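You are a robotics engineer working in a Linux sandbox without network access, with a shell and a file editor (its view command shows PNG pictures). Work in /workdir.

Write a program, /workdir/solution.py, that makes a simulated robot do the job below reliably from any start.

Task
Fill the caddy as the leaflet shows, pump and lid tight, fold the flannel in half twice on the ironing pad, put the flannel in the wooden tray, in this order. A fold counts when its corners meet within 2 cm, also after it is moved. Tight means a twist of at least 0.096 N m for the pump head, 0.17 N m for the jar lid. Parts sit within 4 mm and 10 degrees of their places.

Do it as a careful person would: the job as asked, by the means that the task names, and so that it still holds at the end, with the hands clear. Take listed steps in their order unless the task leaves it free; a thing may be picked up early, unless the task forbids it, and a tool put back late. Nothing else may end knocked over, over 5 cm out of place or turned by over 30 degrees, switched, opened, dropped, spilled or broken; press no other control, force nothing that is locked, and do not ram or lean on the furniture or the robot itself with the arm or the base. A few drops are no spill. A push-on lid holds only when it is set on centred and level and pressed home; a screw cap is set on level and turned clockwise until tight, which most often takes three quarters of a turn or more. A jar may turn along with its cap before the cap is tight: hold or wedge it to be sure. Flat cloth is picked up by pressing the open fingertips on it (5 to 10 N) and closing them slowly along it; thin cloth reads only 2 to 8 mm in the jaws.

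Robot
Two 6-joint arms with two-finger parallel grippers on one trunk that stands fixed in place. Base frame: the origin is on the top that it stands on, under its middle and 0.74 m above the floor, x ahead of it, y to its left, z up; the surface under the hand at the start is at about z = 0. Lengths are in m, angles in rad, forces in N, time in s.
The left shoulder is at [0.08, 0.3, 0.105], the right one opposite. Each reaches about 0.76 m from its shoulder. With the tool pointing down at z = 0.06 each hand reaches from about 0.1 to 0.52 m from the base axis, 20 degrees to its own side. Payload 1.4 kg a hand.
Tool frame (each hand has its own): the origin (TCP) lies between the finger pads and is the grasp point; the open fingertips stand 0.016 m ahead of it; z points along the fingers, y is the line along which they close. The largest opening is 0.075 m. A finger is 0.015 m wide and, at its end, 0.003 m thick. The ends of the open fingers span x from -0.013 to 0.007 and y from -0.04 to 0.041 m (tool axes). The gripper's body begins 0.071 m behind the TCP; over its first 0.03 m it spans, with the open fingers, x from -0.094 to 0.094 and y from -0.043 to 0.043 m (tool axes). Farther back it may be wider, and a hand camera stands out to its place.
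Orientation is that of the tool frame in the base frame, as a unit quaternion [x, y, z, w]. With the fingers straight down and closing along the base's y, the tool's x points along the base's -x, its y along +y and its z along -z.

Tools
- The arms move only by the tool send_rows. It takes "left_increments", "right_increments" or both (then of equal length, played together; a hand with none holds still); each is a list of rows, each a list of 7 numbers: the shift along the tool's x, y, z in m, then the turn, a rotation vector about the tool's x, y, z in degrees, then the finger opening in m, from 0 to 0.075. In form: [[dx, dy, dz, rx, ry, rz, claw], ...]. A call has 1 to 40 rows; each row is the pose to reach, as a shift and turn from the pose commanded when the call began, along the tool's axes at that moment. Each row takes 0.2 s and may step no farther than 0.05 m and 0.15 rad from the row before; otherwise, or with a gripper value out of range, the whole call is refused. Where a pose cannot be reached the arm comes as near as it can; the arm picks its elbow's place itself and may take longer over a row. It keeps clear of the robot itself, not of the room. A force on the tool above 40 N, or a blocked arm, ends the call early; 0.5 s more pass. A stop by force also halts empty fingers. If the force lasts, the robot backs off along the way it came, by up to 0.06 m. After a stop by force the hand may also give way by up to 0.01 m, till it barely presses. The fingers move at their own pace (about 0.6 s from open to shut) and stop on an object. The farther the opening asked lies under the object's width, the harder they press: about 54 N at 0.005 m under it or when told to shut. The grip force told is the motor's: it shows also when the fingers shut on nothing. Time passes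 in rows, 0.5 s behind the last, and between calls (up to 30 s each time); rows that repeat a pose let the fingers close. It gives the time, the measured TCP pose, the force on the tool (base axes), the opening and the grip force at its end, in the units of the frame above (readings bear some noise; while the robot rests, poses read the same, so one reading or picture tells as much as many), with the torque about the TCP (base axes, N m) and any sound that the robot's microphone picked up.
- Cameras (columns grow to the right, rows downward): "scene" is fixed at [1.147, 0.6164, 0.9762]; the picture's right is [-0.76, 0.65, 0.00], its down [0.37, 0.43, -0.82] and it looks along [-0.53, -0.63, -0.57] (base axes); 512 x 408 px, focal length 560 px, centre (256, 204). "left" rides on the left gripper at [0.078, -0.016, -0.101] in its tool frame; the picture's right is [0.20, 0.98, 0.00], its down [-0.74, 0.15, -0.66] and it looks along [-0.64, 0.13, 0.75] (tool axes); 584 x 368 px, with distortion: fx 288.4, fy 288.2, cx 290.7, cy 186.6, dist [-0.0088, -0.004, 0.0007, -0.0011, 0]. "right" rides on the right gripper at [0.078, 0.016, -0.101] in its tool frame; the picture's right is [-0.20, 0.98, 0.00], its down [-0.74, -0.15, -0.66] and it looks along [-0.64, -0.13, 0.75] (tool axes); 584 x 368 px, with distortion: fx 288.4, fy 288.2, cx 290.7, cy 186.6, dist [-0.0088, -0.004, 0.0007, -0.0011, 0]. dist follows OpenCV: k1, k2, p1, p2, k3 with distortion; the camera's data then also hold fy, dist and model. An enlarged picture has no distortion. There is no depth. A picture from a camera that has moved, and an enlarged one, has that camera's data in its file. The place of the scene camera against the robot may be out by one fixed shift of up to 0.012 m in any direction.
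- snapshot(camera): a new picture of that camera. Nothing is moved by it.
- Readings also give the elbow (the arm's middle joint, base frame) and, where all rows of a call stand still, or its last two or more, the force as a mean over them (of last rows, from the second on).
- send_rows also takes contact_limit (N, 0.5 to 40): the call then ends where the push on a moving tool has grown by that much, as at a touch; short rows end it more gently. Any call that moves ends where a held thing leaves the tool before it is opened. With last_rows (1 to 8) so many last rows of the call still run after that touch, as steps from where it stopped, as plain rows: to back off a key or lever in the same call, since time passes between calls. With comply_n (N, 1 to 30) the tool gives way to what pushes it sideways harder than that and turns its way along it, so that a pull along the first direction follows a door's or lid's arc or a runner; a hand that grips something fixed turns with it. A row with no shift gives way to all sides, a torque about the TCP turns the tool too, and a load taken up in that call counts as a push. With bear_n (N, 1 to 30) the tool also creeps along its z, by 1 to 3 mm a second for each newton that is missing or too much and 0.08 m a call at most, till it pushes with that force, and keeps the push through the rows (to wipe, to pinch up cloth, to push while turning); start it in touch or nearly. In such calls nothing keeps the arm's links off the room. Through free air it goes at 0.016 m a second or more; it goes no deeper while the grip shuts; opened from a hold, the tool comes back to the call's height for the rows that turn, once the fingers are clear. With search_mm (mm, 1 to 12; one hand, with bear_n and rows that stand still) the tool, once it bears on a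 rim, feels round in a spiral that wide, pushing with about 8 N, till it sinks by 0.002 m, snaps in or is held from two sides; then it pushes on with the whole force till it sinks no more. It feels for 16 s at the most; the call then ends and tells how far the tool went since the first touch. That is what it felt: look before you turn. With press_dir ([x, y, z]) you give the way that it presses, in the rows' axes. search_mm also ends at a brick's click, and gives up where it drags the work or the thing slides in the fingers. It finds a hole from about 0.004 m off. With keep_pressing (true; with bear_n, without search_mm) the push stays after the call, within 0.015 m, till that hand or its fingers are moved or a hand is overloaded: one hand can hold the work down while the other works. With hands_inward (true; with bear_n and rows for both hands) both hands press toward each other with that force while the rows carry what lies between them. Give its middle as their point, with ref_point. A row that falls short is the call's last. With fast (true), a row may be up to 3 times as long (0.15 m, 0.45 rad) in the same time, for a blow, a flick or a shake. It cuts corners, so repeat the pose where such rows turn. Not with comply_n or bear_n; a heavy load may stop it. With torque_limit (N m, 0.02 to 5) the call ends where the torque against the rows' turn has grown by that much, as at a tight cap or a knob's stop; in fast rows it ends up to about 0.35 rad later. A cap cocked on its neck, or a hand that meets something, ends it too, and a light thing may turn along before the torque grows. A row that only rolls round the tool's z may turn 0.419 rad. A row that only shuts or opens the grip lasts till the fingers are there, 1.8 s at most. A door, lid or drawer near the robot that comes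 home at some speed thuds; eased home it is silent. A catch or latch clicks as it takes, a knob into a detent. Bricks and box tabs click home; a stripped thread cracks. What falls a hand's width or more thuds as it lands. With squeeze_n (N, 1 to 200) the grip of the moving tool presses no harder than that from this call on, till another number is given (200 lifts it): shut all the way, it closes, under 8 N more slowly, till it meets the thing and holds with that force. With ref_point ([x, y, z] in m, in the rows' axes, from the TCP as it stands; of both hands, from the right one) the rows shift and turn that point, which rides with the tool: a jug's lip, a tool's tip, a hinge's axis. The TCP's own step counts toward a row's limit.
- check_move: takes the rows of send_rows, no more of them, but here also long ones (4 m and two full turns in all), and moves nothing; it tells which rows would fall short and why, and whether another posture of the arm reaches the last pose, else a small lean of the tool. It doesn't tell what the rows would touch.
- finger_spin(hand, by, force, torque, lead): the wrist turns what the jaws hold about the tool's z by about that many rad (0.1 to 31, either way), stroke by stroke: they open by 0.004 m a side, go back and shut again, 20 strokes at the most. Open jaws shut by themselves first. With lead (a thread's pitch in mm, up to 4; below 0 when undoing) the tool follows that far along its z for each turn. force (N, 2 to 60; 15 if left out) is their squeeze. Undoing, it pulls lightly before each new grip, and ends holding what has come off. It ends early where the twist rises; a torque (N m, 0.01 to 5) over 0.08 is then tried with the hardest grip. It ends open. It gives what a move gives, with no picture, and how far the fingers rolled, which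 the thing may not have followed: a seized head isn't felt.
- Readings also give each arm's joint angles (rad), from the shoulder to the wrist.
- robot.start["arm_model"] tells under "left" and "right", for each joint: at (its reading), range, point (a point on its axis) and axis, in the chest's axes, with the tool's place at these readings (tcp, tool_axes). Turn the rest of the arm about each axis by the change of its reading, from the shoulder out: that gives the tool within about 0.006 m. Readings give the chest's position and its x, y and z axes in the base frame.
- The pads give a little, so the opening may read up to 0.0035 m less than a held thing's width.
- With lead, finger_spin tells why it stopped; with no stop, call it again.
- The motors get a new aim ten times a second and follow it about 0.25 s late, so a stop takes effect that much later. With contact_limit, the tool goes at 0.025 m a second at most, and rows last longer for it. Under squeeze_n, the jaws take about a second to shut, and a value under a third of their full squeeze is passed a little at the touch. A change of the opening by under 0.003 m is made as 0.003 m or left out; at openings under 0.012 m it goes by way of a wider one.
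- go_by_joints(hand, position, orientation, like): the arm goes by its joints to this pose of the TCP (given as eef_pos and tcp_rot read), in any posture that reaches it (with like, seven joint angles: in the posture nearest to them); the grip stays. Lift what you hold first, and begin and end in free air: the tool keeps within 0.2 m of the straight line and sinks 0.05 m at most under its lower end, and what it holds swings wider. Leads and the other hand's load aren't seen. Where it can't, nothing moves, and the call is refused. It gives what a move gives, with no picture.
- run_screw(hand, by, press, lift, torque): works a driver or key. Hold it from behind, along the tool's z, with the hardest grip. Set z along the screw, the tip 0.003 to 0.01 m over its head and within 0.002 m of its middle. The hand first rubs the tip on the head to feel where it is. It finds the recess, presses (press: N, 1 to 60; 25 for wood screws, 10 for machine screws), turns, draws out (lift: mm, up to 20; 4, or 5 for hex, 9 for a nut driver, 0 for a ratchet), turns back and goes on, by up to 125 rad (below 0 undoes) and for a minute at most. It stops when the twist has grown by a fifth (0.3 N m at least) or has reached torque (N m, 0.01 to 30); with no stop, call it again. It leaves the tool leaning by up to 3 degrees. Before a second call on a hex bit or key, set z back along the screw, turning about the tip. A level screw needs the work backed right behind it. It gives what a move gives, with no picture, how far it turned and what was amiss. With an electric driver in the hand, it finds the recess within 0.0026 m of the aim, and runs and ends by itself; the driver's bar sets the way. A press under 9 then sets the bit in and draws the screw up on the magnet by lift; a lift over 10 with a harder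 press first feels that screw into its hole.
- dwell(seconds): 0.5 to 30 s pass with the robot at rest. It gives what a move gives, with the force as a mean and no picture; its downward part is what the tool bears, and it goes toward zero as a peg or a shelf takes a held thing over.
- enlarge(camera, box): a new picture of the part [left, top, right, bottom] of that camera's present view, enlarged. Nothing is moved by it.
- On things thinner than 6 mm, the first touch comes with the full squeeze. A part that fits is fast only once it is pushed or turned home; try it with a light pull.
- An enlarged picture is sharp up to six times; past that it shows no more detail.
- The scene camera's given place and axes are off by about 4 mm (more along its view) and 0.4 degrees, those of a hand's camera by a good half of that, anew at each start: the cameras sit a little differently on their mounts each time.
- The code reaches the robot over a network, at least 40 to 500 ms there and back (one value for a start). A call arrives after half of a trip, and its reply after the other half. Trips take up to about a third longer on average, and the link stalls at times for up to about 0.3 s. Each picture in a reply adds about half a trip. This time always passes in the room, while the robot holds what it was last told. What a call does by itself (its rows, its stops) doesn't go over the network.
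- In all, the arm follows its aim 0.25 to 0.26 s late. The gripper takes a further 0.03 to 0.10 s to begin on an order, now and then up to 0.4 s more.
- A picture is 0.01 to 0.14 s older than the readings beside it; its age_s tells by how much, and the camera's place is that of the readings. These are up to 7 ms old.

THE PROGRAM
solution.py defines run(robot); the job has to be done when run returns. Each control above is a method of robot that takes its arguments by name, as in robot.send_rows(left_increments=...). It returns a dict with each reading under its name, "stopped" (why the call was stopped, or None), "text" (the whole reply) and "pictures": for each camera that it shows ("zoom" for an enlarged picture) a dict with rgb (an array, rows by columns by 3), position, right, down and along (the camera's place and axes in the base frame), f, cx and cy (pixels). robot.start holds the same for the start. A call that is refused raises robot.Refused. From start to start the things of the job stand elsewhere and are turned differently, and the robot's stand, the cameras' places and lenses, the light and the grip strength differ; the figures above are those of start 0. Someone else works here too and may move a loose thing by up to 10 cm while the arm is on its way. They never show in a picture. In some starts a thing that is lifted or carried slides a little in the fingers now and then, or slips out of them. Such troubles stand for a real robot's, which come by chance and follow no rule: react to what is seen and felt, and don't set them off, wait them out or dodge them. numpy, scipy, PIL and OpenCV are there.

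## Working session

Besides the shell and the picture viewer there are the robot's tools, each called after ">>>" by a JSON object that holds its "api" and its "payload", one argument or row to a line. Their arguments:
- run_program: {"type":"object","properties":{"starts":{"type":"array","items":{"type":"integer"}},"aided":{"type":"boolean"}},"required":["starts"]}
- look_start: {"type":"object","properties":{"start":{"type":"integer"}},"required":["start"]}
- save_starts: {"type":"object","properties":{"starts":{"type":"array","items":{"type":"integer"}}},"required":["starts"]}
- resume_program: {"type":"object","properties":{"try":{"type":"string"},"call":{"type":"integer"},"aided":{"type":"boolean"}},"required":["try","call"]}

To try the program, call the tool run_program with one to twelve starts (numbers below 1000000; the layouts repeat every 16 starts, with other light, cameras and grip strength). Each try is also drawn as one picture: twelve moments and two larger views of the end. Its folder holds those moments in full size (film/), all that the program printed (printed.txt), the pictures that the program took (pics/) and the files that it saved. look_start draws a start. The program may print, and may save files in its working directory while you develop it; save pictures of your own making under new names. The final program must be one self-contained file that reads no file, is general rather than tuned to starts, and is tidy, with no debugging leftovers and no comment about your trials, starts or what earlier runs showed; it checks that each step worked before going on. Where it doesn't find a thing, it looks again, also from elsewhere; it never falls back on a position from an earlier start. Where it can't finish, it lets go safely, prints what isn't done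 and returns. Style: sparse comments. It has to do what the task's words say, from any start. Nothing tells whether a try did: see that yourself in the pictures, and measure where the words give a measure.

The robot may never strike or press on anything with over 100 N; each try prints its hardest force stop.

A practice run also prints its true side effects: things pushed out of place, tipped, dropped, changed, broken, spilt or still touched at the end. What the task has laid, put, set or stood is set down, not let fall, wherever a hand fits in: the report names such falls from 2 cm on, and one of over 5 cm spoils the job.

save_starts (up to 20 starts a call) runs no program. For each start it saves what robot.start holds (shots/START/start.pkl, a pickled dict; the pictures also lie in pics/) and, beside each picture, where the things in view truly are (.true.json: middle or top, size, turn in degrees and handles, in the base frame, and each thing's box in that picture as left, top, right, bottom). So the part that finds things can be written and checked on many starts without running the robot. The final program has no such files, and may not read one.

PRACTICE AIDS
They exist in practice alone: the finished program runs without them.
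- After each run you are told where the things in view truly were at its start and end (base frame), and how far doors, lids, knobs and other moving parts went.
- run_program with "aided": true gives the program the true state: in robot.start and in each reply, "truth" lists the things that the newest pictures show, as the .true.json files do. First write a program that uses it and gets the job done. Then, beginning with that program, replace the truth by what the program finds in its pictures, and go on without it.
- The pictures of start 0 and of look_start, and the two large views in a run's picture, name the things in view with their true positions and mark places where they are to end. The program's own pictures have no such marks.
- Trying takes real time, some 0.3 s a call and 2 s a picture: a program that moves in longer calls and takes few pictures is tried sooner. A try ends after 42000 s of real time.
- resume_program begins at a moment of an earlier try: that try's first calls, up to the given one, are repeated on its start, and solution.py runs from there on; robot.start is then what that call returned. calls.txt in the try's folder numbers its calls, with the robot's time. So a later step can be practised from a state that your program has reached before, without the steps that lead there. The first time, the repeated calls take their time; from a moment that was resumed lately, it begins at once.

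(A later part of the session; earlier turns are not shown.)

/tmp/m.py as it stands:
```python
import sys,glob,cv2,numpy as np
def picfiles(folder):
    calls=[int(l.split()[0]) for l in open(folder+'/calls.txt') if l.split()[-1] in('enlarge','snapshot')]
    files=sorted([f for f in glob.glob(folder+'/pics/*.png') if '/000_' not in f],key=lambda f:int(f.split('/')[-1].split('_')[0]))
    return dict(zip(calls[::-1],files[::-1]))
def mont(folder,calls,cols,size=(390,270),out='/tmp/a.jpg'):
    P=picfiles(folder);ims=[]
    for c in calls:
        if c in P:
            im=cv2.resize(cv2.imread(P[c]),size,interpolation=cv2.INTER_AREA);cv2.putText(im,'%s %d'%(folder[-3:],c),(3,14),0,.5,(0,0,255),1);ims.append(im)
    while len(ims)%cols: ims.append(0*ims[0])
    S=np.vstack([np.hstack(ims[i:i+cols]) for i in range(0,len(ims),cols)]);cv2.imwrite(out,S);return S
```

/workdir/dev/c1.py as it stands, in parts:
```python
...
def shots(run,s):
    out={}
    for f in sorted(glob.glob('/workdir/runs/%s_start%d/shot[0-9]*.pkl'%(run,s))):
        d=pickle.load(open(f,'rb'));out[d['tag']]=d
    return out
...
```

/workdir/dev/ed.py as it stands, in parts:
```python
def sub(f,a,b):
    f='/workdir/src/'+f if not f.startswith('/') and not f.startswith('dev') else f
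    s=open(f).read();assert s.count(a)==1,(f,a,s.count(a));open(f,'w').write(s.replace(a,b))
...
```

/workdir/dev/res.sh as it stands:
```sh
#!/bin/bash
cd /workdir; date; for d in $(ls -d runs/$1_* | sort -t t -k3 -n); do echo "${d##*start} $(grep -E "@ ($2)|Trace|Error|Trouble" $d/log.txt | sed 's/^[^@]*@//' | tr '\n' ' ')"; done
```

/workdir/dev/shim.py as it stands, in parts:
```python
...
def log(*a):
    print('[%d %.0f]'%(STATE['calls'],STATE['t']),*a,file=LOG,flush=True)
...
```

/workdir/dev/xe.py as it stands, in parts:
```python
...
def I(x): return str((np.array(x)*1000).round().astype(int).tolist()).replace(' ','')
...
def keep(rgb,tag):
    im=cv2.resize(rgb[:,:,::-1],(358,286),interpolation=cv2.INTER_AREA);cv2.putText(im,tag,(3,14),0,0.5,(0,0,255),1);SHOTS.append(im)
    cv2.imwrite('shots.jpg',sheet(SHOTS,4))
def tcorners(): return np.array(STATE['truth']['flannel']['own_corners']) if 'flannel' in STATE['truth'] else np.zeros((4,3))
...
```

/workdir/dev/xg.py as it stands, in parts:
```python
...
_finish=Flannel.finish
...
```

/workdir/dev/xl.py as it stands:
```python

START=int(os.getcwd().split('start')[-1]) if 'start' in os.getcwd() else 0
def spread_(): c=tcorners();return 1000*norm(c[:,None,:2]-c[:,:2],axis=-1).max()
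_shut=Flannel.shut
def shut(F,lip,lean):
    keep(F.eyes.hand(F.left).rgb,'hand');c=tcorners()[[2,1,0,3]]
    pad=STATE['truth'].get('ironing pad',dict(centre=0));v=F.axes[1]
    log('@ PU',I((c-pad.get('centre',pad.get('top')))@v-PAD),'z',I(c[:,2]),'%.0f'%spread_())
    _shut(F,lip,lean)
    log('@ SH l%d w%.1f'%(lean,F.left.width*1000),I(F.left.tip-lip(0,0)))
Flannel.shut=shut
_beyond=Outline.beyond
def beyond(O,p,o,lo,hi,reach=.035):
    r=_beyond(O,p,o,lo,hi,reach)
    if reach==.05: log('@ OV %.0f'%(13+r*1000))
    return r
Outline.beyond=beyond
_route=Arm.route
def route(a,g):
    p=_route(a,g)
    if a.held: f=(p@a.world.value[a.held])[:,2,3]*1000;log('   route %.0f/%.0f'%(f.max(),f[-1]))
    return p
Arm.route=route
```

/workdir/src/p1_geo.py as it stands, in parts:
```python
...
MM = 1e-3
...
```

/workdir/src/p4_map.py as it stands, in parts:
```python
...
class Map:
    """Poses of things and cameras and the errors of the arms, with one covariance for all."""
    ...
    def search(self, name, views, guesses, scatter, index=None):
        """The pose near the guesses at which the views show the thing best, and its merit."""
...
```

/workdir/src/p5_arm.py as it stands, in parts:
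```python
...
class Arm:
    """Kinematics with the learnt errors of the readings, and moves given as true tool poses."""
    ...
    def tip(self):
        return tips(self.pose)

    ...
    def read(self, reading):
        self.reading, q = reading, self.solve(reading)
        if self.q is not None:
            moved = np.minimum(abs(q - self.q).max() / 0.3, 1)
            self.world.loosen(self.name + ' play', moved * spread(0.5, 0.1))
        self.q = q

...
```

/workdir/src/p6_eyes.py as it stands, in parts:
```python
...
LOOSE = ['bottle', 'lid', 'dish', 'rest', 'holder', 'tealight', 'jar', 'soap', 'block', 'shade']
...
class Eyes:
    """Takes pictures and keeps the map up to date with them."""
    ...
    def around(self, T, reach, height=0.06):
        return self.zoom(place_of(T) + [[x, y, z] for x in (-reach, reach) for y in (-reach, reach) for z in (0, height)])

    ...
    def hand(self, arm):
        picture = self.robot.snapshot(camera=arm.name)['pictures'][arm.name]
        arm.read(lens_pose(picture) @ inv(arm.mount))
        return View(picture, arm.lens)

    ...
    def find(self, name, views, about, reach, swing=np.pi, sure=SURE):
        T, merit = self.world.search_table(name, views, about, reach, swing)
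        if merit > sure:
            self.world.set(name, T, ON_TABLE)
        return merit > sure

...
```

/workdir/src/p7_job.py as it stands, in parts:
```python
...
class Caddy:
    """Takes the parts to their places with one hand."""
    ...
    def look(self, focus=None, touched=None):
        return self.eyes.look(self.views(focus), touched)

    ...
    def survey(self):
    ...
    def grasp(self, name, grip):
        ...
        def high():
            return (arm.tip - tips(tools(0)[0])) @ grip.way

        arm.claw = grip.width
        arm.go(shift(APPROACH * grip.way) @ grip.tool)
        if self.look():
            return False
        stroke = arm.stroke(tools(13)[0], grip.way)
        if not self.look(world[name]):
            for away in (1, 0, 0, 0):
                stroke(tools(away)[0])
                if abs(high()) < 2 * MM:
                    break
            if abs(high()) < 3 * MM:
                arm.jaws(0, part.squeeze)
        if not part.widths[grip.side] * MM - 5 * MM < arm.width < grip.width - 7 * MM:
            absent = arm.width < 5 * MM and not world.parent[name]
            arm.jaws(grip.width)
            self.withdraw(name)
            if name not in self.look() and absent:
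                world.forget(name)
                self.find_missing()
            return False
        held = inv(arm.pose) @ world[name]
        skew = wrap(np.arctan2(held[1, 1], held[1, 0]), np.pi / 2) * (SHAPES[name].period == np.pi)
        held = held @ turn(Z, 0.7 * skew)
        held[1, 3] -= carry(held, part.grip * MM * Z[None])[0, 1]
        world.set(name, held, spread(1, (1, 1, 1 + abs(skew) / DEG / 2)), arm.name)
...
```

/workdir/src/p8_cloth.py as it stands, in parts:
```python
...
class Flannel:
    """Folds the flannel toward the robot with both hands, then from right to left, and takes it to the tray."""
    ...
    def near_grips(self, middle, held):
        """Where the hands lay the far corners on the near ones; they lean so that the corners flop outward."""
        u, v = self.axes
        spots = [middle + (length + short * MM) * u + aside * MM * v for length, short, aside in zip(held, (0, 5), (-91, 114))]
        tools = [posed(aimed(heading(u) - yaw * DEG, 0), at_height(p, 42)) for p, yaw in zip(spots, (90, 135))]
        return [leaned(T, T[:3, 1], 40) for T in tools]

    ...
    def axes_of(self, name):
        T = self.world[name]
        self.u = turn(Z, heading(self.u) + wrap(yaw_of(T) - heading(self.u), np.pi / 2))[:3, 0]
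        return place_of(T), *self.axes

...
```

View /tmp/a.jpg

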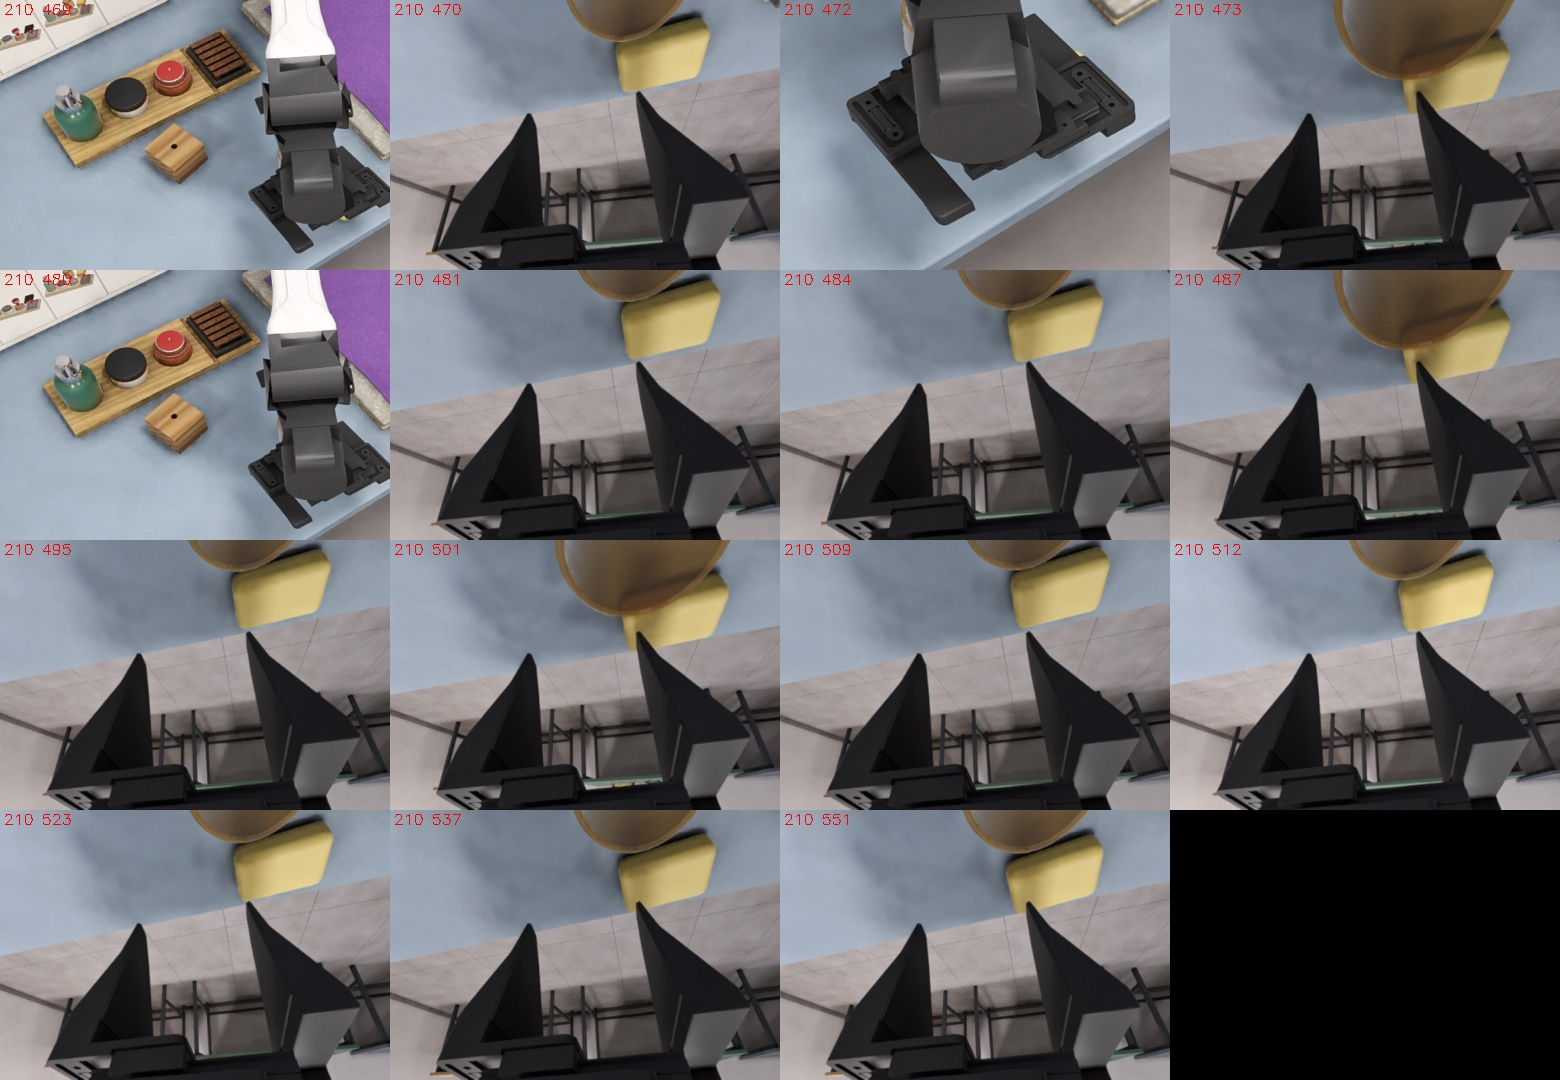

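```bash
cd /workdir; sed -n '27,69p' src/p7_job.py; for s in 202 211 200; do echo; echo $s; tail -n 105 runs/048_start$s/calls.txt | awk '$4!="send_rows"{printf "%s%s ",$1,substr($4,1,1)}'; done; for d in runs/048_start2*; do ls -la --time-style=+%T $d/calls.txt | awk '{printf "%s ",$6}'; done; stat -c %y runs/048_start20[19]/pics runs/048_start20[19]
```

```text
    def views(self, focus=None):
        close = self.eyes.bench() if focus is None else self.eyes.around(focus, 0.06)
        return [self.eyes.hand(self.arm), close]

    def look(self, focus=None, touched=None):
        return self.eyes.look(self.views(focus), touched)

    def vantages(self):
        middle = place_of(self.world['caddy']) * [1, 1, 0]
        for x, y, z, yaw in ((0.08, 0.33, 0.18, -55), (0.06, 0.1, 0.19, -30), (0.15, 0.18, 0.19, -70), (0.05, 0, 0.18, -15)):
            poses = shift(middle + (x, y, z)) @ aimed(yaw * DEG, PITCHES)
            able = self.arm.clearance(poses, OPEN) > MARGIN
            if able.any():
                yield poses[able.argmax()]

    def survey(self):
        world, eyes, arm = self.world, self.eyes, self.arm
        eyes.find_caddy()
        for each in world.arms.values():
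            eyes.find_fingers(each, View(each.reply['pictures'][each.name], each.lens))
        views = [eyes.bench(), View(arm.reply['pictures'][arm.name], arm.lens)]
        world.fit(views, world.align(views[1]))
        eyes.find_furniture(eyes.whole)
        eyes.find_parts(views[:1])
        world.fit(views + [eyes.whole])
        self.find_missing()

    def find_missing(self):
        world, eyes, arm = self.world, self.eyes, self.arm
        for pose in self.vantages():
            arm.go(pose)
            views = [eyes.bench(), eyes.hand(arm)]
            eyes.look(views)
            eyes.forget_doubtful(views)
            whole = eyes.scene()
            eyes.find_furniture(whole, views[1])
            eyes.find_parts(views)
            eyes.find_parts(views[:1])
            eyes.look(views + [whole])
            if all(name in world.things for name in LOOSE):
                return
        raise Trouble('not found: ' + ', '.join(name for name in LOOSE if name not in world.things))


202
549s 550e 560e 564e 569e 575s 576s 577e 578e 580s 581e 583s 584e 589e 593s 594e 599e 603s 604s 605e 606e 608s 609e 611s 612e 619s 621s 623s 625s 632e 637s 638s 639e 640e 642s 643e 649s 650s 651e 652e 
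211
519s 520e 531e 535e 540e 546s 547s 548e 549e 551s 552e 554s 555e 560e 564s 565e 570e 574s 575s 576e 577e 579s 580e 582s 583e 589s 591s 593s 595s 602e 607s 608s 609e 610e 612s 613e 619s 620s 621e 622e 
200
556s 557e 559s 560e 570e 574e 579e 585s 586s 587e 588e 590s 591e 593s 594e 600e 604s 605e 610e 614s 615s 616e 617e 619s 620e 622s 623e 630s 632s 639e 644s 645s 646e 647e 649s 650e 656s 657s 658e 659e 00:00:00 00:00:00 00:00:00 00:00:00 00:00:00 00:00:00 00:00:00 00:00:00 00:00:00 00:00:00 00:00:00 00:00:00 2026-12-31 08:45:54.072379874 +0000
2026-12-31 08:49:32.695979046 +0000
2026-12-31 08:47:17.433024016 +0000
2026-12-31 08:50:55.905033231 +0000
```

```bash
cd /workdir; python -c "
exec(open('/tmp/m.py').read())
a=mont('runs/048_start202',[578,593,594,606,619,625,640,652],4,(390,290))
b=mont('runs/048_start211',[549,564,565,577,589,595,610,622],4,(390,290))
cv2.imwrite('/tmp/a.jpg',np.vstack([a,b]),[cv2.IMWRITE_JPEG_QUALITY,92])"
```

```text
(no output)
```

View /tmp/a.jpg

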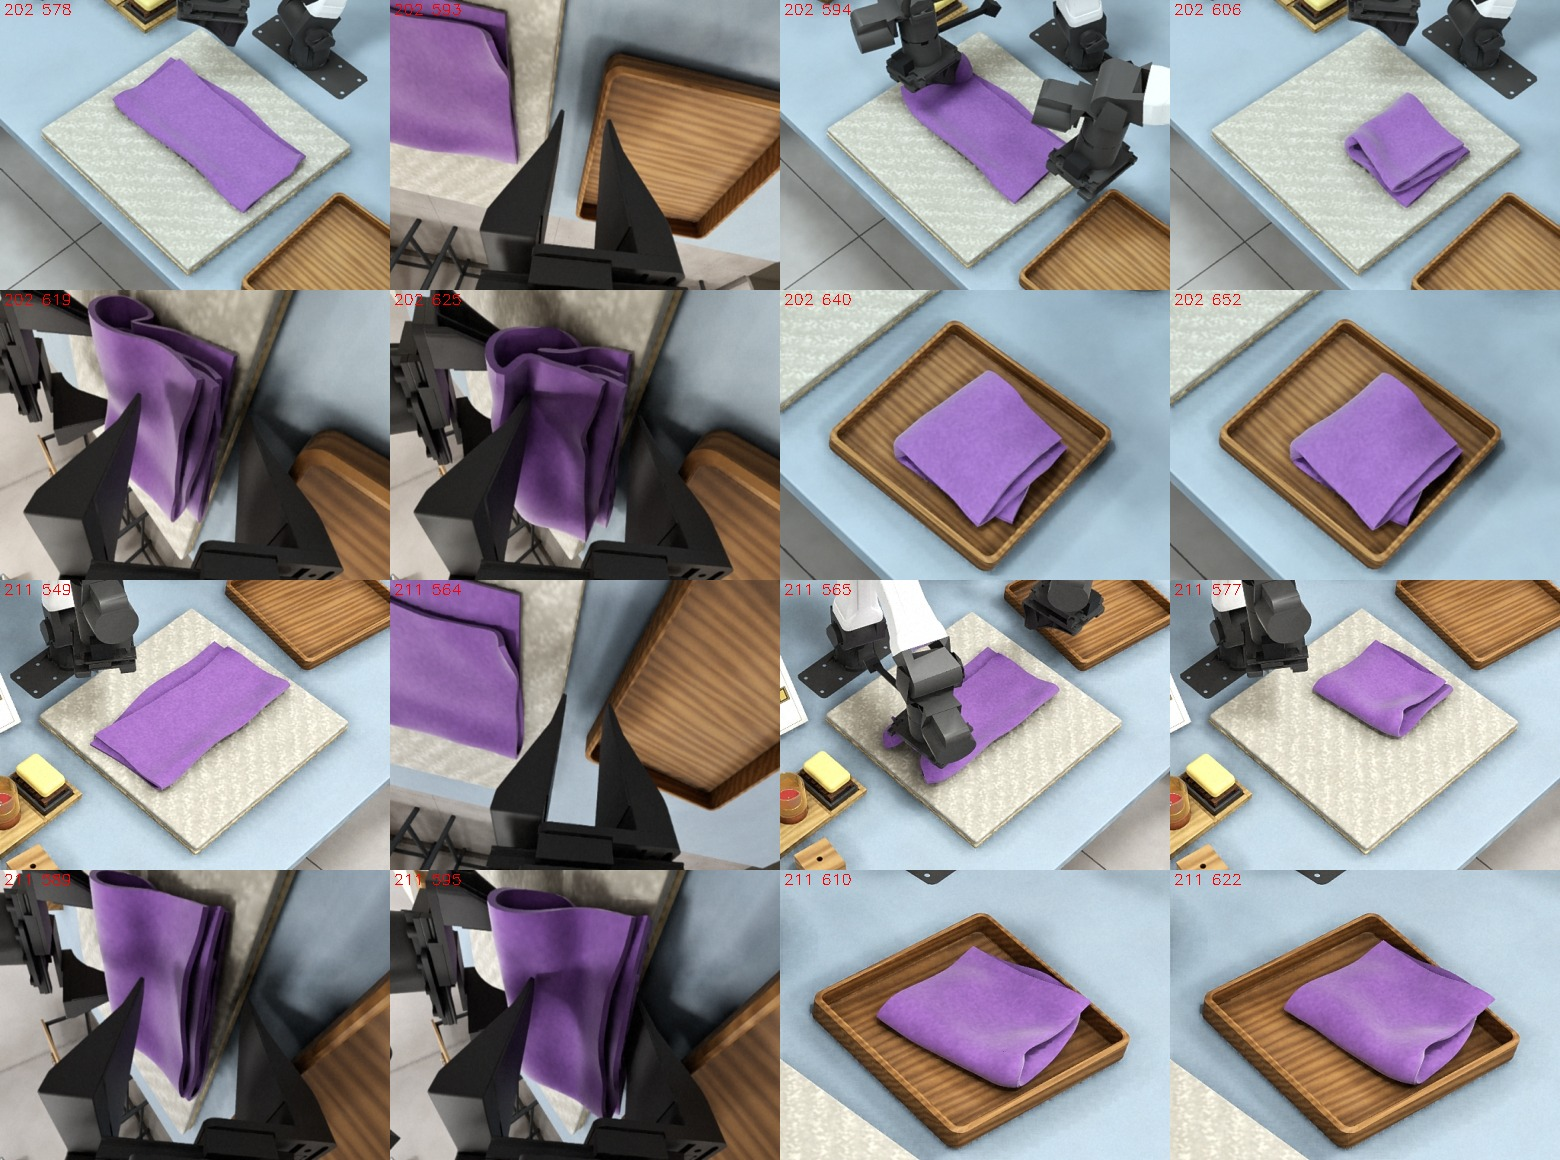

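```bash
cd /workdir; cat > /tmp/h.py <<'EOF'
import glob,re,numpy as np,json
R={}
for f in sorted(glob.glob('runs/04[3-7]_start*/log.txt')):
    s=open(f).read();m=re.search(r'@ F1 (\S+)',s)
    if not m or '142' in f: continue
    seg=s[s.find('> first_fold'):m.end()]
    F=np.array(json.loads(m[1]));cs=[[json.loads(x) for x in c] for c in re.findall(r'corner (\S+) from guess (\S+)',seg)][-2:]
    held=np.array(json.loads(re.findall(r'# held (\S+)',seg)[-1]));w=float(re.findall(r'nip l \S+ w(\S+)',seg)[-1])
    e=[(np.array(c[0])-held[k])[:2] for c,k in zip(cs,(3,2))]
    R.setdefault(f[5:8],[]).append(np.r_[int(f[14:-8]),F.ravel(),cs[0][1],cs[1][1],e[1]-e[0],held[1,0]-held[2,0],held[0,0]-held[3,0],w])
np.set_printoptions(precision=1,suppress=True,linewidth=200)
print('start Ru Rv Lu Lv | gR | gL | eL-eR | lenL lenR w')
print(np.array(R['045']).round().astype(int))
for k,v in R.items(): v=np.array(v)[:,1:];print(k,np.median(v,0),'\n   ',v.std(0))
A=np.vstack([R['046'],R['047']])[:,1:];np.set_printoptions(precision=2);print(np.corrcoef(A.T)[:4])
EOF
python /tmp/h.py; python -c "
exec(open('/tmp/m.py').read())
a=mont('runs/048_start211',[519,531,535,540],4,(390,290))
b=mont('runs/048_start203',[c for c in picfiles('runs/048_start203') if 530<c<572][::-1][-12:][:8],4,(390,290))
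cv2.imwrite('/tmp/a.jpg',a,[cv2.IMWRITE_JPEG_QUALITY,92])"
```

```text
start Ru Rv Lu Lv | gR | gL | eL-eR | lenL lenR w
[[132   4 -14 -10   0  -1   1  -1  -1   1  -3 250 247   5]
 [133   7 -16 -15  -2   0  -1   0   0   4   2 252 242   5]
 [134   5 -14  -9   4  -1  -1   0   0   1   0 250 245   5]
 [135   2 -14 -42   4  -1  -2   0   6   4  -4 255 248   3]
 [136   4 -13  -4   2  -2   2  -3   0   0  -1 249 249   5]
 [137  10 -16  -1  -4  -3   2   0   0   3  -5 253 248   4]
 [138  13 -16  -5  -1   0  -1   0   1   5  -2 252 247   4]
 [139  10 -15   6  -2  -2   1   0   0   3  -1 255 246   4]
 [140  20 -22 -17   0  -2   4   0  -2   4  -3 252 250   5]
 [141  11 -15  -6  -6   0   0  -5   2  -1   0 248 250   5]
 [143  17 -20  -7  -2  -2   1   0   2   3  -2 252 249   5]]
043 [  5.  -13.5  -7.    1.5  -0.5   3.    0.    0.    1.5  -3.  250.5 246.5   5. ] 
    [3.4 3.1 6.8 3.1 0.9 2.4 0.6 1.2 1.8 2.5 1.5 2.5 0.4]
045 [ 10. -15.  -7.  -1.  -1.   1.   0.   0.   3.  -2. 252. 248.   5.] 
    [ 5.4  2.6 11.8  3.   1.   1.7  1.6  2.   1.8  1.9  2.1  2.3  0.7]
046 [  8.  -15.  -12.    3.   -2.    4.    0.    0.    1.   -2.5 250.  247.    4.2] 
    [2.9 2.2 2.4 1.8 1.  2.9 0.4 1.5 2.3 3.3 2.8 2.2 0.4]
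047 [  5.  -14.  -11.    4.5  -1.    2.5   0.    0.    1.   -3.  249.  244.    4.4] 
    [7.4 3.2 2.9 4.5 1.1 1.7 1.  2.7 2.1 3.4 1.5 6.7 0.6]
[[ 1.   -0.8  -0.02 -0.52  0.17  0.1   0.06 -0.77 -0.29  0.6  -0.21  0.73 -0.21]
 [-0.8   1.    0.37  0.77 -0.27 -0.06 -0.18  0.58 -0.09 -0.61 -0.04 -0.49 -0.08]
 [-0.02  0.37  1.    0.49  0.19 -0.01 -0.41 -0.01 -0.5  -0.29 -0.18 -0.19 -0.24]
 [-0.52  0.77  0.49  1.   -0.05 -0.2  -0.33  0.55 -0.05 -0.44 -0.07 -0.44 -0.39]]
```

View /tmp/a.jpg

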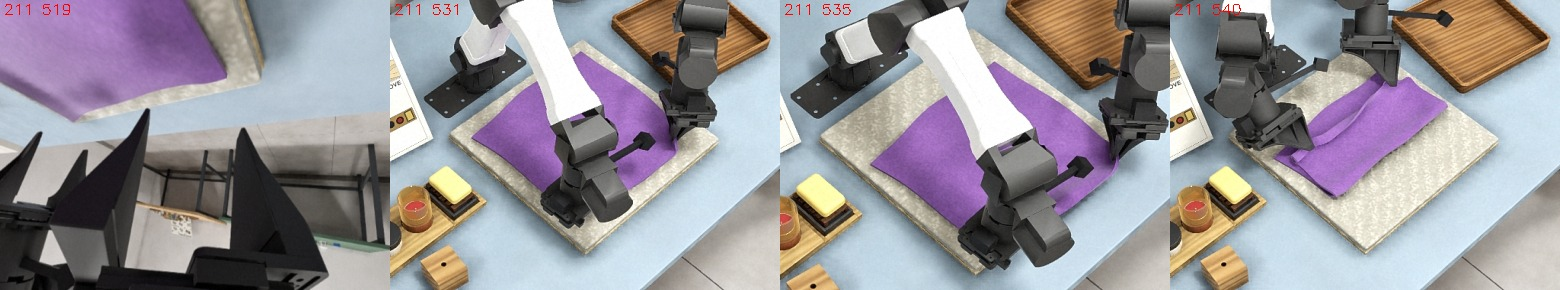

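```bash
cd /workdir; cat > /tmp/k.py <<'EOF'
import numpy as np,re,glob,json
D={200:([[359,161],[364,160],[358,161],[358,149]],(367,56),73),201:([[138,136],[136,136],[129,134],[134,124]],(189,41),94),202:([[272,125],[269,105],[264,96],[275,117]],(339,41),93),
203:([[236,192],[223,194],[229,189],[239,186]],(266,85),79),204:([[120,98],[129,99],[119,96],[125,86]],(225,47),119),205:([[335,201],[338,199],[326,195],[342,195]],(328,91),60),
206:([[255,214],[261,212],[255,210],[260,204]],(280,100),70),207:([[125,92],[130,94],[123,91],[124,87]],(210,20),111),208:([[206,166],[208,166],[206,165],[204,156]],(232,62),82),
209:([[180,141],[181,131],[180,130],[175,127]],(229,43),88),210:([[209,158],[213,158],[204,155],[216,156]],(230,53),79),211:([[202,169],[226,167],[203,168],[201,162]],(255,64),81)}
A=[]
for k,(c,m,y) in D.items():
    y=np.radians(y);B=np.array([[np.sin(y),-np.cos(y)],[np.cos(y),np.sin(y)]]);P=(np.array(c)-m)@B.T;P=P[[2,1,0,3]]
    A.append((P[1:]-P[0]).ravel());print(k,P[0].round(),A[-1].round(),round(np.linalg.norm(P[:,None]-P,axis=-1).max()))
A=np.array(A);print(A.mean(0).round(1),A.std(0).round(1))
for r in('045','047'):
  for t in('SEC','TO_','SQU'):
    S=[json.loads(m[1]) for f in glob.glob('runs/%s_*/log.txt'%r) for m in [re.search(r'@ %s (\S+) \*\*(\d+)'%t,open(f).read())] if m and int(m[2])<35]
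    if S: S=np.array(S)*[1,-1];S=(S[:,1:]-S[:,:1]).reshape(len(S),-1);print(r,t,S.mean(0).round(1),S.std(0).round(1))
EOF
python /tmp/k.py; grep -n -A6 "'tray'" src/p2_shapes.py | head -12; dev/res.sh 045 'OV|PU' | cut -c1-150; for s in $(seq 200 211); do tail -n 60 runs/048_start$s/calls.txt | awk '{printf "%s",substr($4,2,1)}' | grep -o 'eee\(en\)*een\|neee\(en\)*ee' | tail -1 | tr '\n' ' '; done
```

```text
200 [-39.  98.] [  6.   1.   1.   0.   4. -11.] 13
201 [-53.  97.] [  7.   2.   9.   1.   4. -10.] 13
202 [-72.  59.] [ 5.  9. 10. 29. 12. 20.] 30
203 [-56.  95.] [-7.  4.  6.  4. 10. -1.] 18
204 [-69.  94.] [ 10.  -2.   2.   1.   0. -12.] 14
205 [-54.  89.] [ 8.  9.  5. 10. 14.  8.] 16
206 [-61.  95.] [ 5.  4. -1.  4.  7. -4.] 11
207 [-56.  97.] [ 8.  0.  2.  0. -0. -4.] 9
208 [-40.  98.] [ 2.  1. -0.  1. -1. -9.] 11
209 [-52.  85.] [ 1.  1. -0. 11. -5. -3.] 15
210 [-45.  95.] [ 8.  5.  4.  4. 12.  3.] 12
211 [-68.  95.] [23.  3. -1.  1. -1. -6.] 25
[ 6.4  3.   3.   5.5  4.6 -2.5] [6.6 3.3 3.6 7.7 5.9 8.9]
045 SEC [4.6 3.1 1.1 7.4 9.3 0. ] [ 5.   3.   5.1  8.3  6.2 10.3]
045 TO_ [ 2.5  8.1 -0.4  9.3  5.1 -1.9] [5.3 2.3 5.  7.6 6.4 9.2]
045 SQU [ 3.2  5.5  0.2  5.8  5.3 -0.9] [5.1 3.1 4.8 5.3 6.8 7.1]
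047 SEC [ 8.9 -0.3  2.1  1.5  4.3 -9. ] [2.5 1.5 3.6 5.8 3.1 4. ]
204:    'tray': Shape(
205-        [square(106.5, 0.3, 14), square(107.3, 26, 14), square(102, 26, 14)],
206-        [box(107, -107, 107, 0, 26)], [box(102, -102, 102, 5, 50)], (151, 102, 58), square(80, 8, 0), 90, 0.8),
207-    'leaflet': Shape(
208-        [loop(BOARD)], [convex(BOARD + [(-96, -210, 0), (-96, 210, 0)])], [], (223, 215, 204),
209-        loop([(90, -202, 9), (90, 202, 9), (-60, 202, 258), (-60, -202, 258)]), 360, 3),
210-}
132  OV 8  OV 15  PU [17,18,24,11] z [20,34,40,49] 13 
133  OV -15  OV 8  OV 11  PU [4,8,17,5] z [25,33,40,47] 14 
134  OV -24  OV 2  OV 12  PU [6,10,18,0] z [25,32,38,43] 18 
135  OV -36  OV 19  PU [15,5,27,15] z [20,29,30,33] 42 
136  OV 3  OV 14  PU [14,15,14,3] z [24,36,42,51] 12 
137  OV -2  OV 7  OV 16  PU [14,19,29,17] z [24,32,39,53] 16 
138  OV -7  OV 13  PU [11,16,13,6] z [24,33,38,47] 15 
139  OV -24  OV 13  PU [11,14,25,15] z [25,30,36,54] 17 
140  OV -5  OV 14  PU [16,22,19,22] z [21,35,39,44] 20 
141  OV -8  OV 14  PU [15,23,17,10] z [18,37,39,52] 13 
142  OV 14  PU [-25,-55,-45,-156] z [25,36,25,25] 170 
143  OV -2  OV 18  PU [-1,8,25,23] z [25,33,38,41] 31 
neeeee neeeee neeeee neeeee neeeee neeeee neeeee neeeee neeeee neeeee neeeee neeeee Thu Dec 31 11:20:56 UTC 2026
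```

```bash
cd /workdir; cat > /tmp/e.py <<'EOF'
exec(open('/workdir/dev/ed.py').read())
sub('p7_job.py',"""        if not self.look(world[name]):
            for away in (1, 0, 0, 0):""","""        tried = not self.look(world[name])
        if tried:
            for away in (1, 0, 0, 0):""")
sub('p7_job.py',"""            absent = arm.width < 5 * MM and not world.parent[name]
""","")
sub('p7_job.py',"if name not in self.look() and absent:","if name not in self.look() and tried and name in LOOSE and not world.parent[name]:")
sub('p8_cloth.py',"zip(held, (0, 5), (-91, 114))","zip(held, (0, 2), (-91, 114))")
EOF
python /tmp/e.py; cat > dev/xm.py <<'EOF'

_move=move
def move(ways,*a,**k):
    r=_move(ways,*a,**k);F=STATE.get('watch') and FF[0]
    if F:
        n=STATE['watch'];keep(F.eyes.around(F.world[n],.11).rgb if n=='tray' else F.eyes.hand(F.left).rgb,n);c=tcorners()[[2,1,0,3]];m,u,v=F.axes_of(n);arm=list(ways)[0];t=STATE['truth']['wooden tray' if n=='tray' else 'ironing pad']
        log('@ W',I((c-t.get('centre',t.get('top')))@v),'tip',I([(arm.tip-m)@v,arm.tip[2]]))
    return r
FF=[0]
def watched(n,what):
    f=getattr(Flannel,n)
    def g(F,*a):
        FF[0]=F;STATE['watch']=what
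        try: f(F,*a)
        finally: STATE['watch']=None
    setattr(Flannel,n,g)
watched('square','tray');watched('take_stack','pad')
def cloth_only(robot):
    world=Map();eyes=Eyes(robot,world);R,L=Arm(robot,'right',world),Arm(robot,'left',world);STATE['cap']=530
    STATE['stage']='flat'
    Caddy(world,eyes,R).survey();F=Flannel(world,eyes,R,L);_finish(F);log('@ DONE')
_dev=run
def run(robot):
    _dev(robot);raise SystemError('cloth-only test')
experiment=cloth_only
EOF
dev/mk.sh dev/devutil.py dev/shim.py dev/xe.py dev/xg.py dev/xl.py dev/xm.py; for s in 202 209 211; do tail -n 13 runs/048_start$s/calls.txt | awk '{printf "%s%s ",$2,substr($4,1,2)}'; echo; done; sed -n '/^def move/,/^def /p;/    def stroke/,/^    def [a-r]/p' src/p5_arm.py | head -50
```

```text
905.1en 909.2se 909.3sn 909.4en 911.3se 913.0se 915.6se 918.0se 921.0se 921.0sn 921.1sn 925.3en 925.4en 
1242.1en 1245.8se 1246.0sn 1246.3en 1248.4se 1250.3se 1253.6se 1256.1se 1259.5se 1259.7sn 1260.0sn 1263.5en 1263.8en 
916.3en 919.4se 919.5sn 919.7en 921.7se 923.5se 926.1se 928.8se 931.6se 931.7sn 931.9sn 932.6en 932.7en 
    def stroke(self, goal, way=Z):
        """Plans a short stroke down a way to a pose, in which every joint slides and so lags by the same each time."""
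        top = shift(16 * MM * way) @ goal
        tops = posed(small(RANDOM.uniform(-3, 3, (200, 6)) * np.repeat((0, DEG), 3)) @ top, tips(top))
        q, (backs, room) = self.joints(goal)[0], self.joints(tops)
        merit = ((backs - q) * np.sign(self.joints(top)[0] - q)).min(1) + np.minimum(room - 0.03, 0)
        beyond = np.outer((0.6, 1, 1, 0.6, 0.25, 0), backs[merit.argmax()] - q)
        self.drive(q + beyond, True)
        return lambda goal: self.drive(self.joints(goal)[0] + beyond + self.lag, True)

    def miss(self, goal, point=TIP):
def move(ways, step=12 * MM, trust=0.3):
    """Moves the hands together, each through as many poses of its own; tells whether they got there."""
    joints = {arm: np.vstack([arm.q, arm.joints(arm.within_reach(through([arm.pose, *way])))[0]]) for arm, way in ways.items()}
    gone = np.r_[0, np.cumsum(np.max([lengths(arm.tool(q), step, 0.085) for arm, q in joints.items()], 0))]
    marks = np.linspace(0, gone[-1], int(gone[-1]) + 2)[1:]
    for arm in ways:
        arm.trust(trust)
    return all(play({arm: np.transpose([np.interp(marks[i:i + 40], gone, angle) for angle in q.T]) for arm, q in joints.items()})
               for i in range(0, len(marks), 40))


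def play(aims):
```

>>> {"api": "run_program", "payload": {
  "starts": [202,209,211],
  "aided": true
}}

```text
start 202: the program crashed; ended at 188 s after 134 calls; force stops 0; side effects: none; picture: runs/049_start202/film.png
truly, at the start (base frame, m): dispenser bottle middle [0.279, -0.804, 0.049], turned 103.0 degrees; hand cream jar middle [0.3, -0.628, 0.021], turned 100.0 degrees; tealight holder middle [0.37, -0.695, 0.017], turned 90.0 degrees; red tealight middle [0.432, -0.601, 0.008], turned 97.0 degrees; amber glass shade middle [0.373, -0.519, 0.028], turned 116.0 degrees; soap dish middle [0.449, -0.786, 0.008], turned -176.0 degrees; slatted soap rest middle [0.285, -0.504, 0.008], turned 93.0 degrees; honey soap middle [0.456, -0.527, 0.011], turned -179.0 degrees; pump head middle [0.29, -0.717, 0.051], turned 106.0 degrees; jar lid middle [0.376, -0.803, 0.007], turned 87.0 degrees; flannel middle [0.322, -0.287, 0.025], its own corners [[0.473, -0.428, 0.026], [0.463, -0.147, 0.027], [0.179, -0.151, 0.025], [0.189, -0.433, 0.025]], 100% lying open; ironing pad top [0.323, -0.288, 0.022], turned 90.0 degrees; wooden tray top [0.339, 0.036, 0.005], turned 94.0 degrees; bamboo caddy middle [0.18, -0.665, 0.009], turned 90.0 degrees; caddy leaflet middle [-0.031, -0.724, 0.133], turned 90.0 degrees; pump block middle [0.284, -0.718, 0.027], turned 106.0 degrees
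truly, at the end (base frame, m): dispenser bottle middle [0.279, -0.804, 0.049], turned 103.0 degrees; hand cream jar middle [0.3, -0.628, 0.021], turned 100.0 degrees; tealight holder middle [0.37, -0.695, 0.017], turned 90.0 degrees; red tealight middle [0.432, -0.601, 0.008], turned 97.0 degrees; amber glass shade middle [0.373, -0.519, 0.028], turned 116.0 degrees; soap dish middle [0.449, -0.786, 0.008], turned -176.0 degrees; slatted soap rest middle [0.285, -0.504, 0.008], turned 93.0 degrees; honey soap middle [0.456, -0.527, 0.011], turned -179.0 degrees; pump head middle [0.29, -0.717, 0.051], turned 106.0 degrees; jar lid middle [0.376, -0.803, 0.007], turned 87.0 degrees; flannel middle [0.354, 0.066, 0.019], its own corners [[0.276, 0.117, 0.021], [0.284, 0.132, 0.017], [0.279, 0.123, 0.008], [0.285, 0.109, 0.033]], 27% lying open; ironing pad top [0.323, -0.289, 0.022], turned 90.0 degrees; wooden tray top [0.339, 0.038, 0.005], turned 94.0 degrees; ironing pad middle [0.323, -0.289, 0.011], turned 90.0 degrees; wooden tray middle [0.339, 0.038, 0.015], turned 94.0 degrees; bamboo caddy middle [0.18, -0.665, 0.009], turned 90.0 degrees
Traceback (most recent call last):
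  File "solution.py", line 2546, in run
    _dev(robot);raise SystemError('cloth-only test')
                ^^^^^^^^^^^^^^^^^^^^^^^^^^^^^^^^^^^^
SystemError: cloth-only test

start 209: the program crashed; ended at 200 s after 126 calls; force stops 0; side effects: none; picture: runs/049_start209/film.png
truly, at the start (base frame, m): dispenser bottle middle [0.283, -0.778, 0.049], turned 113.0 degrees; hand cream jar middle [0.275, -0.604, 0.021], turned 82.0 degrees; tealight holder middle [0.37, -0.695, 0.017], turned 90.0 degrees; red tealight middle [0.434, -0.636, 0.008], turned 73.0 degrees; amber glass shade middle [0.367, -0.556, 0.028], turned 75.0 degrees; soap dish middle [0.455, -0.785, 0.008], turned 179.0 degrees; slatted soap rest middle [0.285, -0.522, 0.008], turned 90.0 degrees; honey soap middle [0.448, -0.557, 0.011], turned -158.0 degrees; pump head middle [0.301, -0.697, 0.051], turned 98.0 degrees; jar lid middle [0.382, -0.774, 0.007], turned 91.0 degrees; flannel middle [0.297, -0.3, 0.025], its own corners [[0.462, -0.425, 0.026], [0.424, -0.146, 0.027], [0.142, -0.18, 0.025], [0.181, -0.459, 0.025]], 100% lying open; ironing pad top [0.299, -0.301, 0.022], turned 95.0 degrees; wooden tray top [0.23, 0.028, 0.005], turned 89.0 degrees; bamboo caddy middle [0.18, -0.665, 0.009], turned 90.0 degrees; caddy leaflet middle [-0.06, -0.607, 0.133], turned 81.0 degrees; pump block middle [0.295, -0.698, 0.027], turned 98.0 degrees
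truly, at the end (base frame, m): dispenser bottle middle [0.283, -0.778, 0.049], turned 113.0 degrees; hand cream jar middle [0.275, -0.604, 0.021], turned 82.0 degrees; tealight holder middle [0.37, -0.695, 0.017], turned 90.0 degrees; red tealight middle [0.434, -0.636, 0.008], turned 73.0 degrees; amber glass shade middle [0.367, -0.556, 0.028], turned 75.0 degrees; soap dish middle [0.455, -0.785, 0.008], turned 179.0 degrees; slatted soap rest middle [0.285, -0.522, 0.008], turned 90.0 degrees; honey soap middle [0.448, -0.557, 0.011], turned -158.0 degrees; pump head middle [0.301, -0.697, 0.051], turned 98.0 degrees; jar lid middle [0.382, -0.774, 0.007], turned 91.0 degrees; flannel middle [0.242, 0.058, 0.019], its own corners [[0.178, 0.125, 0.023], [0.178, 0.128, 0.018], [0.173, 0.123, 0.008], [0.187, 0.114, 0.032]], 26% lying open; ironing pad top [0.299, -0.301, 0.022], turned 95.0 degrees; wooden tray top [0.23, 0.028, 0.005], turned 89.0 degrees; ironing pad middle [0.299, -0.301, 0.011], turned 95.0 degrees; wooden tray middle [0.23, 0.028, 0.015], turned 89.0 degrees; bamboo caddy middle [0.18, -0.665, 0.009], turned 90.0 degrees
Traceback (most recent call last):
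  File "solution.py", line 2546, in run
    _dev(robot);raise SystemError('cloth-only test')
                ^^^^^^^^^^^^^^^^^^^^^^^^^^^^^^^^^^^^
SystemError: cloth-only test

start 211: the program crashed; ended at 183 s after 127 calls; force stops 0; side effects: none; picture: runs/049_start211/film.png
truly, at the start (base frame, m): dispenser bottle middle [0.351, -0.719, 0.049], turned 86.0 degrees; hand cream jar middle [0.326, -0.539, 0.021], turned 94.0 degrees; tealight holder middle [0.42, -0.645, 0.017], turned 90.0 degrees; red tealight middle [0.42, -0.585, 0.008], turned 90.0 degrees; amber glass shade middle [0.429, -0.517, 0.028], turned 86.0 degrees; soap dish middle [0.497, -0.669, 0.008], turned 178.0 degrees; slatted soap rest middle [0.345, -0.467, 0.008], turned 88.0 degrees; honey soap middle [0.505, -0.552, 0.011], turned 168.0 degrees; pump head middle [0.342, -0.618, 0.051], turned 81.0 degrees; jar lid middle [0.448, -0.753, 0.007], turned 89.0 degrees; flannel middle [0.293, -0.262, 0.025], its own corners [[0.444, -0.402, 0.026], [0.434, -0.121, 0.027], [0.15, -0.127, 0.025], [0.16, -0.408, 0.025]], 100% lying open; ironing pad top [0.294, -0.263, 0.022], turned 90.0 degrees; wooden tray top [0.255, 0.064, 0.005], turned 81.0 degrees; bamboo caddy middle [0.23, -0.615, 0.009], turned 90.0 degrees; pump block middle [0.336, -0.617, 0.027], turned 81.0 degrees; caddy leaflet middle [-0.015, -0.64, 0.133], turned 81.0 degrees
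truly, at the end (base frame, m): dispenser bottle middle [0.351, -0.719, 0.049], turned 86.0 degrees; hand cream jar middle [0.326, -0.539, 0.021], turned 94.0 degrees; tealight holder middle [0.42, -0.645, 0.017], turned 90.0 degrees; red tealight middle [0.42, -0.585, 0.008], turned 90.0 degrees; amber glass shade middle [0.429, -0.517, 0.028], turned 86.0 degrees; soap dish middle [0.497, -0.669, 0.008], turned 178.0 degrees; slatted soap rest middle [0.345, -0.467, 0.008], turned 88.0 degrees; honey soap middle [0.505, -0.552, 0.011], turned 168.0 degrees; pump head middle [0.342, -0.618, 0.051], turned 81.0 degrees; jar lid middle [0.448, -0.753, 0.007], turned 89.0 degrees; flannel middle [0.268, 0.1, 0.017], its own corners [[0.217, 0.177, 0.022], [0.22, 0.177, 0.016], [0.214, 0.172, 0.008], [0.223, 0.171, 0.035]], 27% lying open; ironing pad top [0.294, -0.263, 0.022], turned 90.0 degrees; wooden tray top [0.256, 0.07, 0.005], turned 80.0 degrees; ironing pad middle [0.294, -0.263, 0.011], turned 90.0 degrees; wooden tray middle [0.256, 0.07, 0.015], turned 80.0 degrees; bamboo caddy middle [0.23, -0.615, 0.009], turned 90.0 degrees
Traceback (most recent call last):
  File "solution.py", line 2546, in run
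    _dev(robot);raise SystemError('cloth-only test')
                ^^^^^^^^^^^^^^^^^^^^^^^^^^^^^^^^^^^^
SystemError: cloth-only test
```

```bash
cd /workdir; dev/res.sh 049 'nip l|F1|SEC|OV|PU|TO_|SQU|@ W|!!' | cut -c1-900
```

```text
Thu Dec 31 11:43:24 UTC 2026
202  nip l [-15,-29] w4.0  F1 [[10,-15],[-9,5]]  SEC [[-2,-4],[4,-4],[-6,1],[3,8]] **13**  OV -6  OV 1  OV 2  OV 12  PU [11,13,6,-1] z [24,38,38,45] 14  TO_ [[-2,-3],[2,-12],[-4,4],[4,11]] **23**  SQU [[-2,-3],[4,-12],[-5,3],[3,11]] **23** 
209  nip l [-15,-30] w4.0  F1 [[9,-14],[-5,5]]  SEC [[-3,-2],[-1,-3],[-4,-2],[7,6]] **13**  OV -18  OV 10  PU [9,11,12,6] z [25,34,41,46] 12  TO_ [[-4,-7],[-3,0],[-3,-1],[9,9]] **21**  SQU [[-6,0],[-1,-5],[-1,-2],[8,8]] **17** 
211  nip l [-17,-29] w5.6  F1 [[8,-13],[-8,2]]  SEC [[-3,0],[2,-2],[-4,-4],[4,6]] **14**  OV 8  OV 15  PU [15,17,21,9] z [21,35,41,51] 13  TO_ [[-4,4],[2,-4],[-2,-6],[4,7]] **15**  SQU [[-4,3],[1,-3],[-2,-2],[5,2]] **9** 
```

```bash
cd /workdir; for s in 202 209 211; do grep '@ W' runs/049_start$s/log.txt | cut -d'W' -f2 | tr '\n' '|'; echo; done; python -c "
import cv2
a=cv2.imread('runs/049_start202/shots.jpg');print(a.shape);cv2.imwrite('/tmp/a.jpg',a[286:286*5])"
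```

```text
 [157,158,152,146] tip [38,27]| [163,165,157,153] tip [57,26]| [164,166,159,155] tip [70,27]| [175,177,170,163] tip [82,28]| [175,177,170,163] tip [34,88]| [88,97,82,75] tip [-32,9]| [89,97,83,74] tip [-49,61]|
 [146,147,147,141] tip [47,27]| [174,176,176,170] tip [79,27]| [174,176,176,170] tip [32,89]| [94,99,97,88] tip [-33,9]| [94,99,96,85] tip [-47,62]|
 [174,175,179,167] tip [41,26]| [180,182,186,174] tip [47,27]| [180,182,186,174] tip [-1,87]| [94,100,99,95] tip [-32,7]| [94,100,99,94] tip [-48,60]|
(1144, 1432, 3)
```

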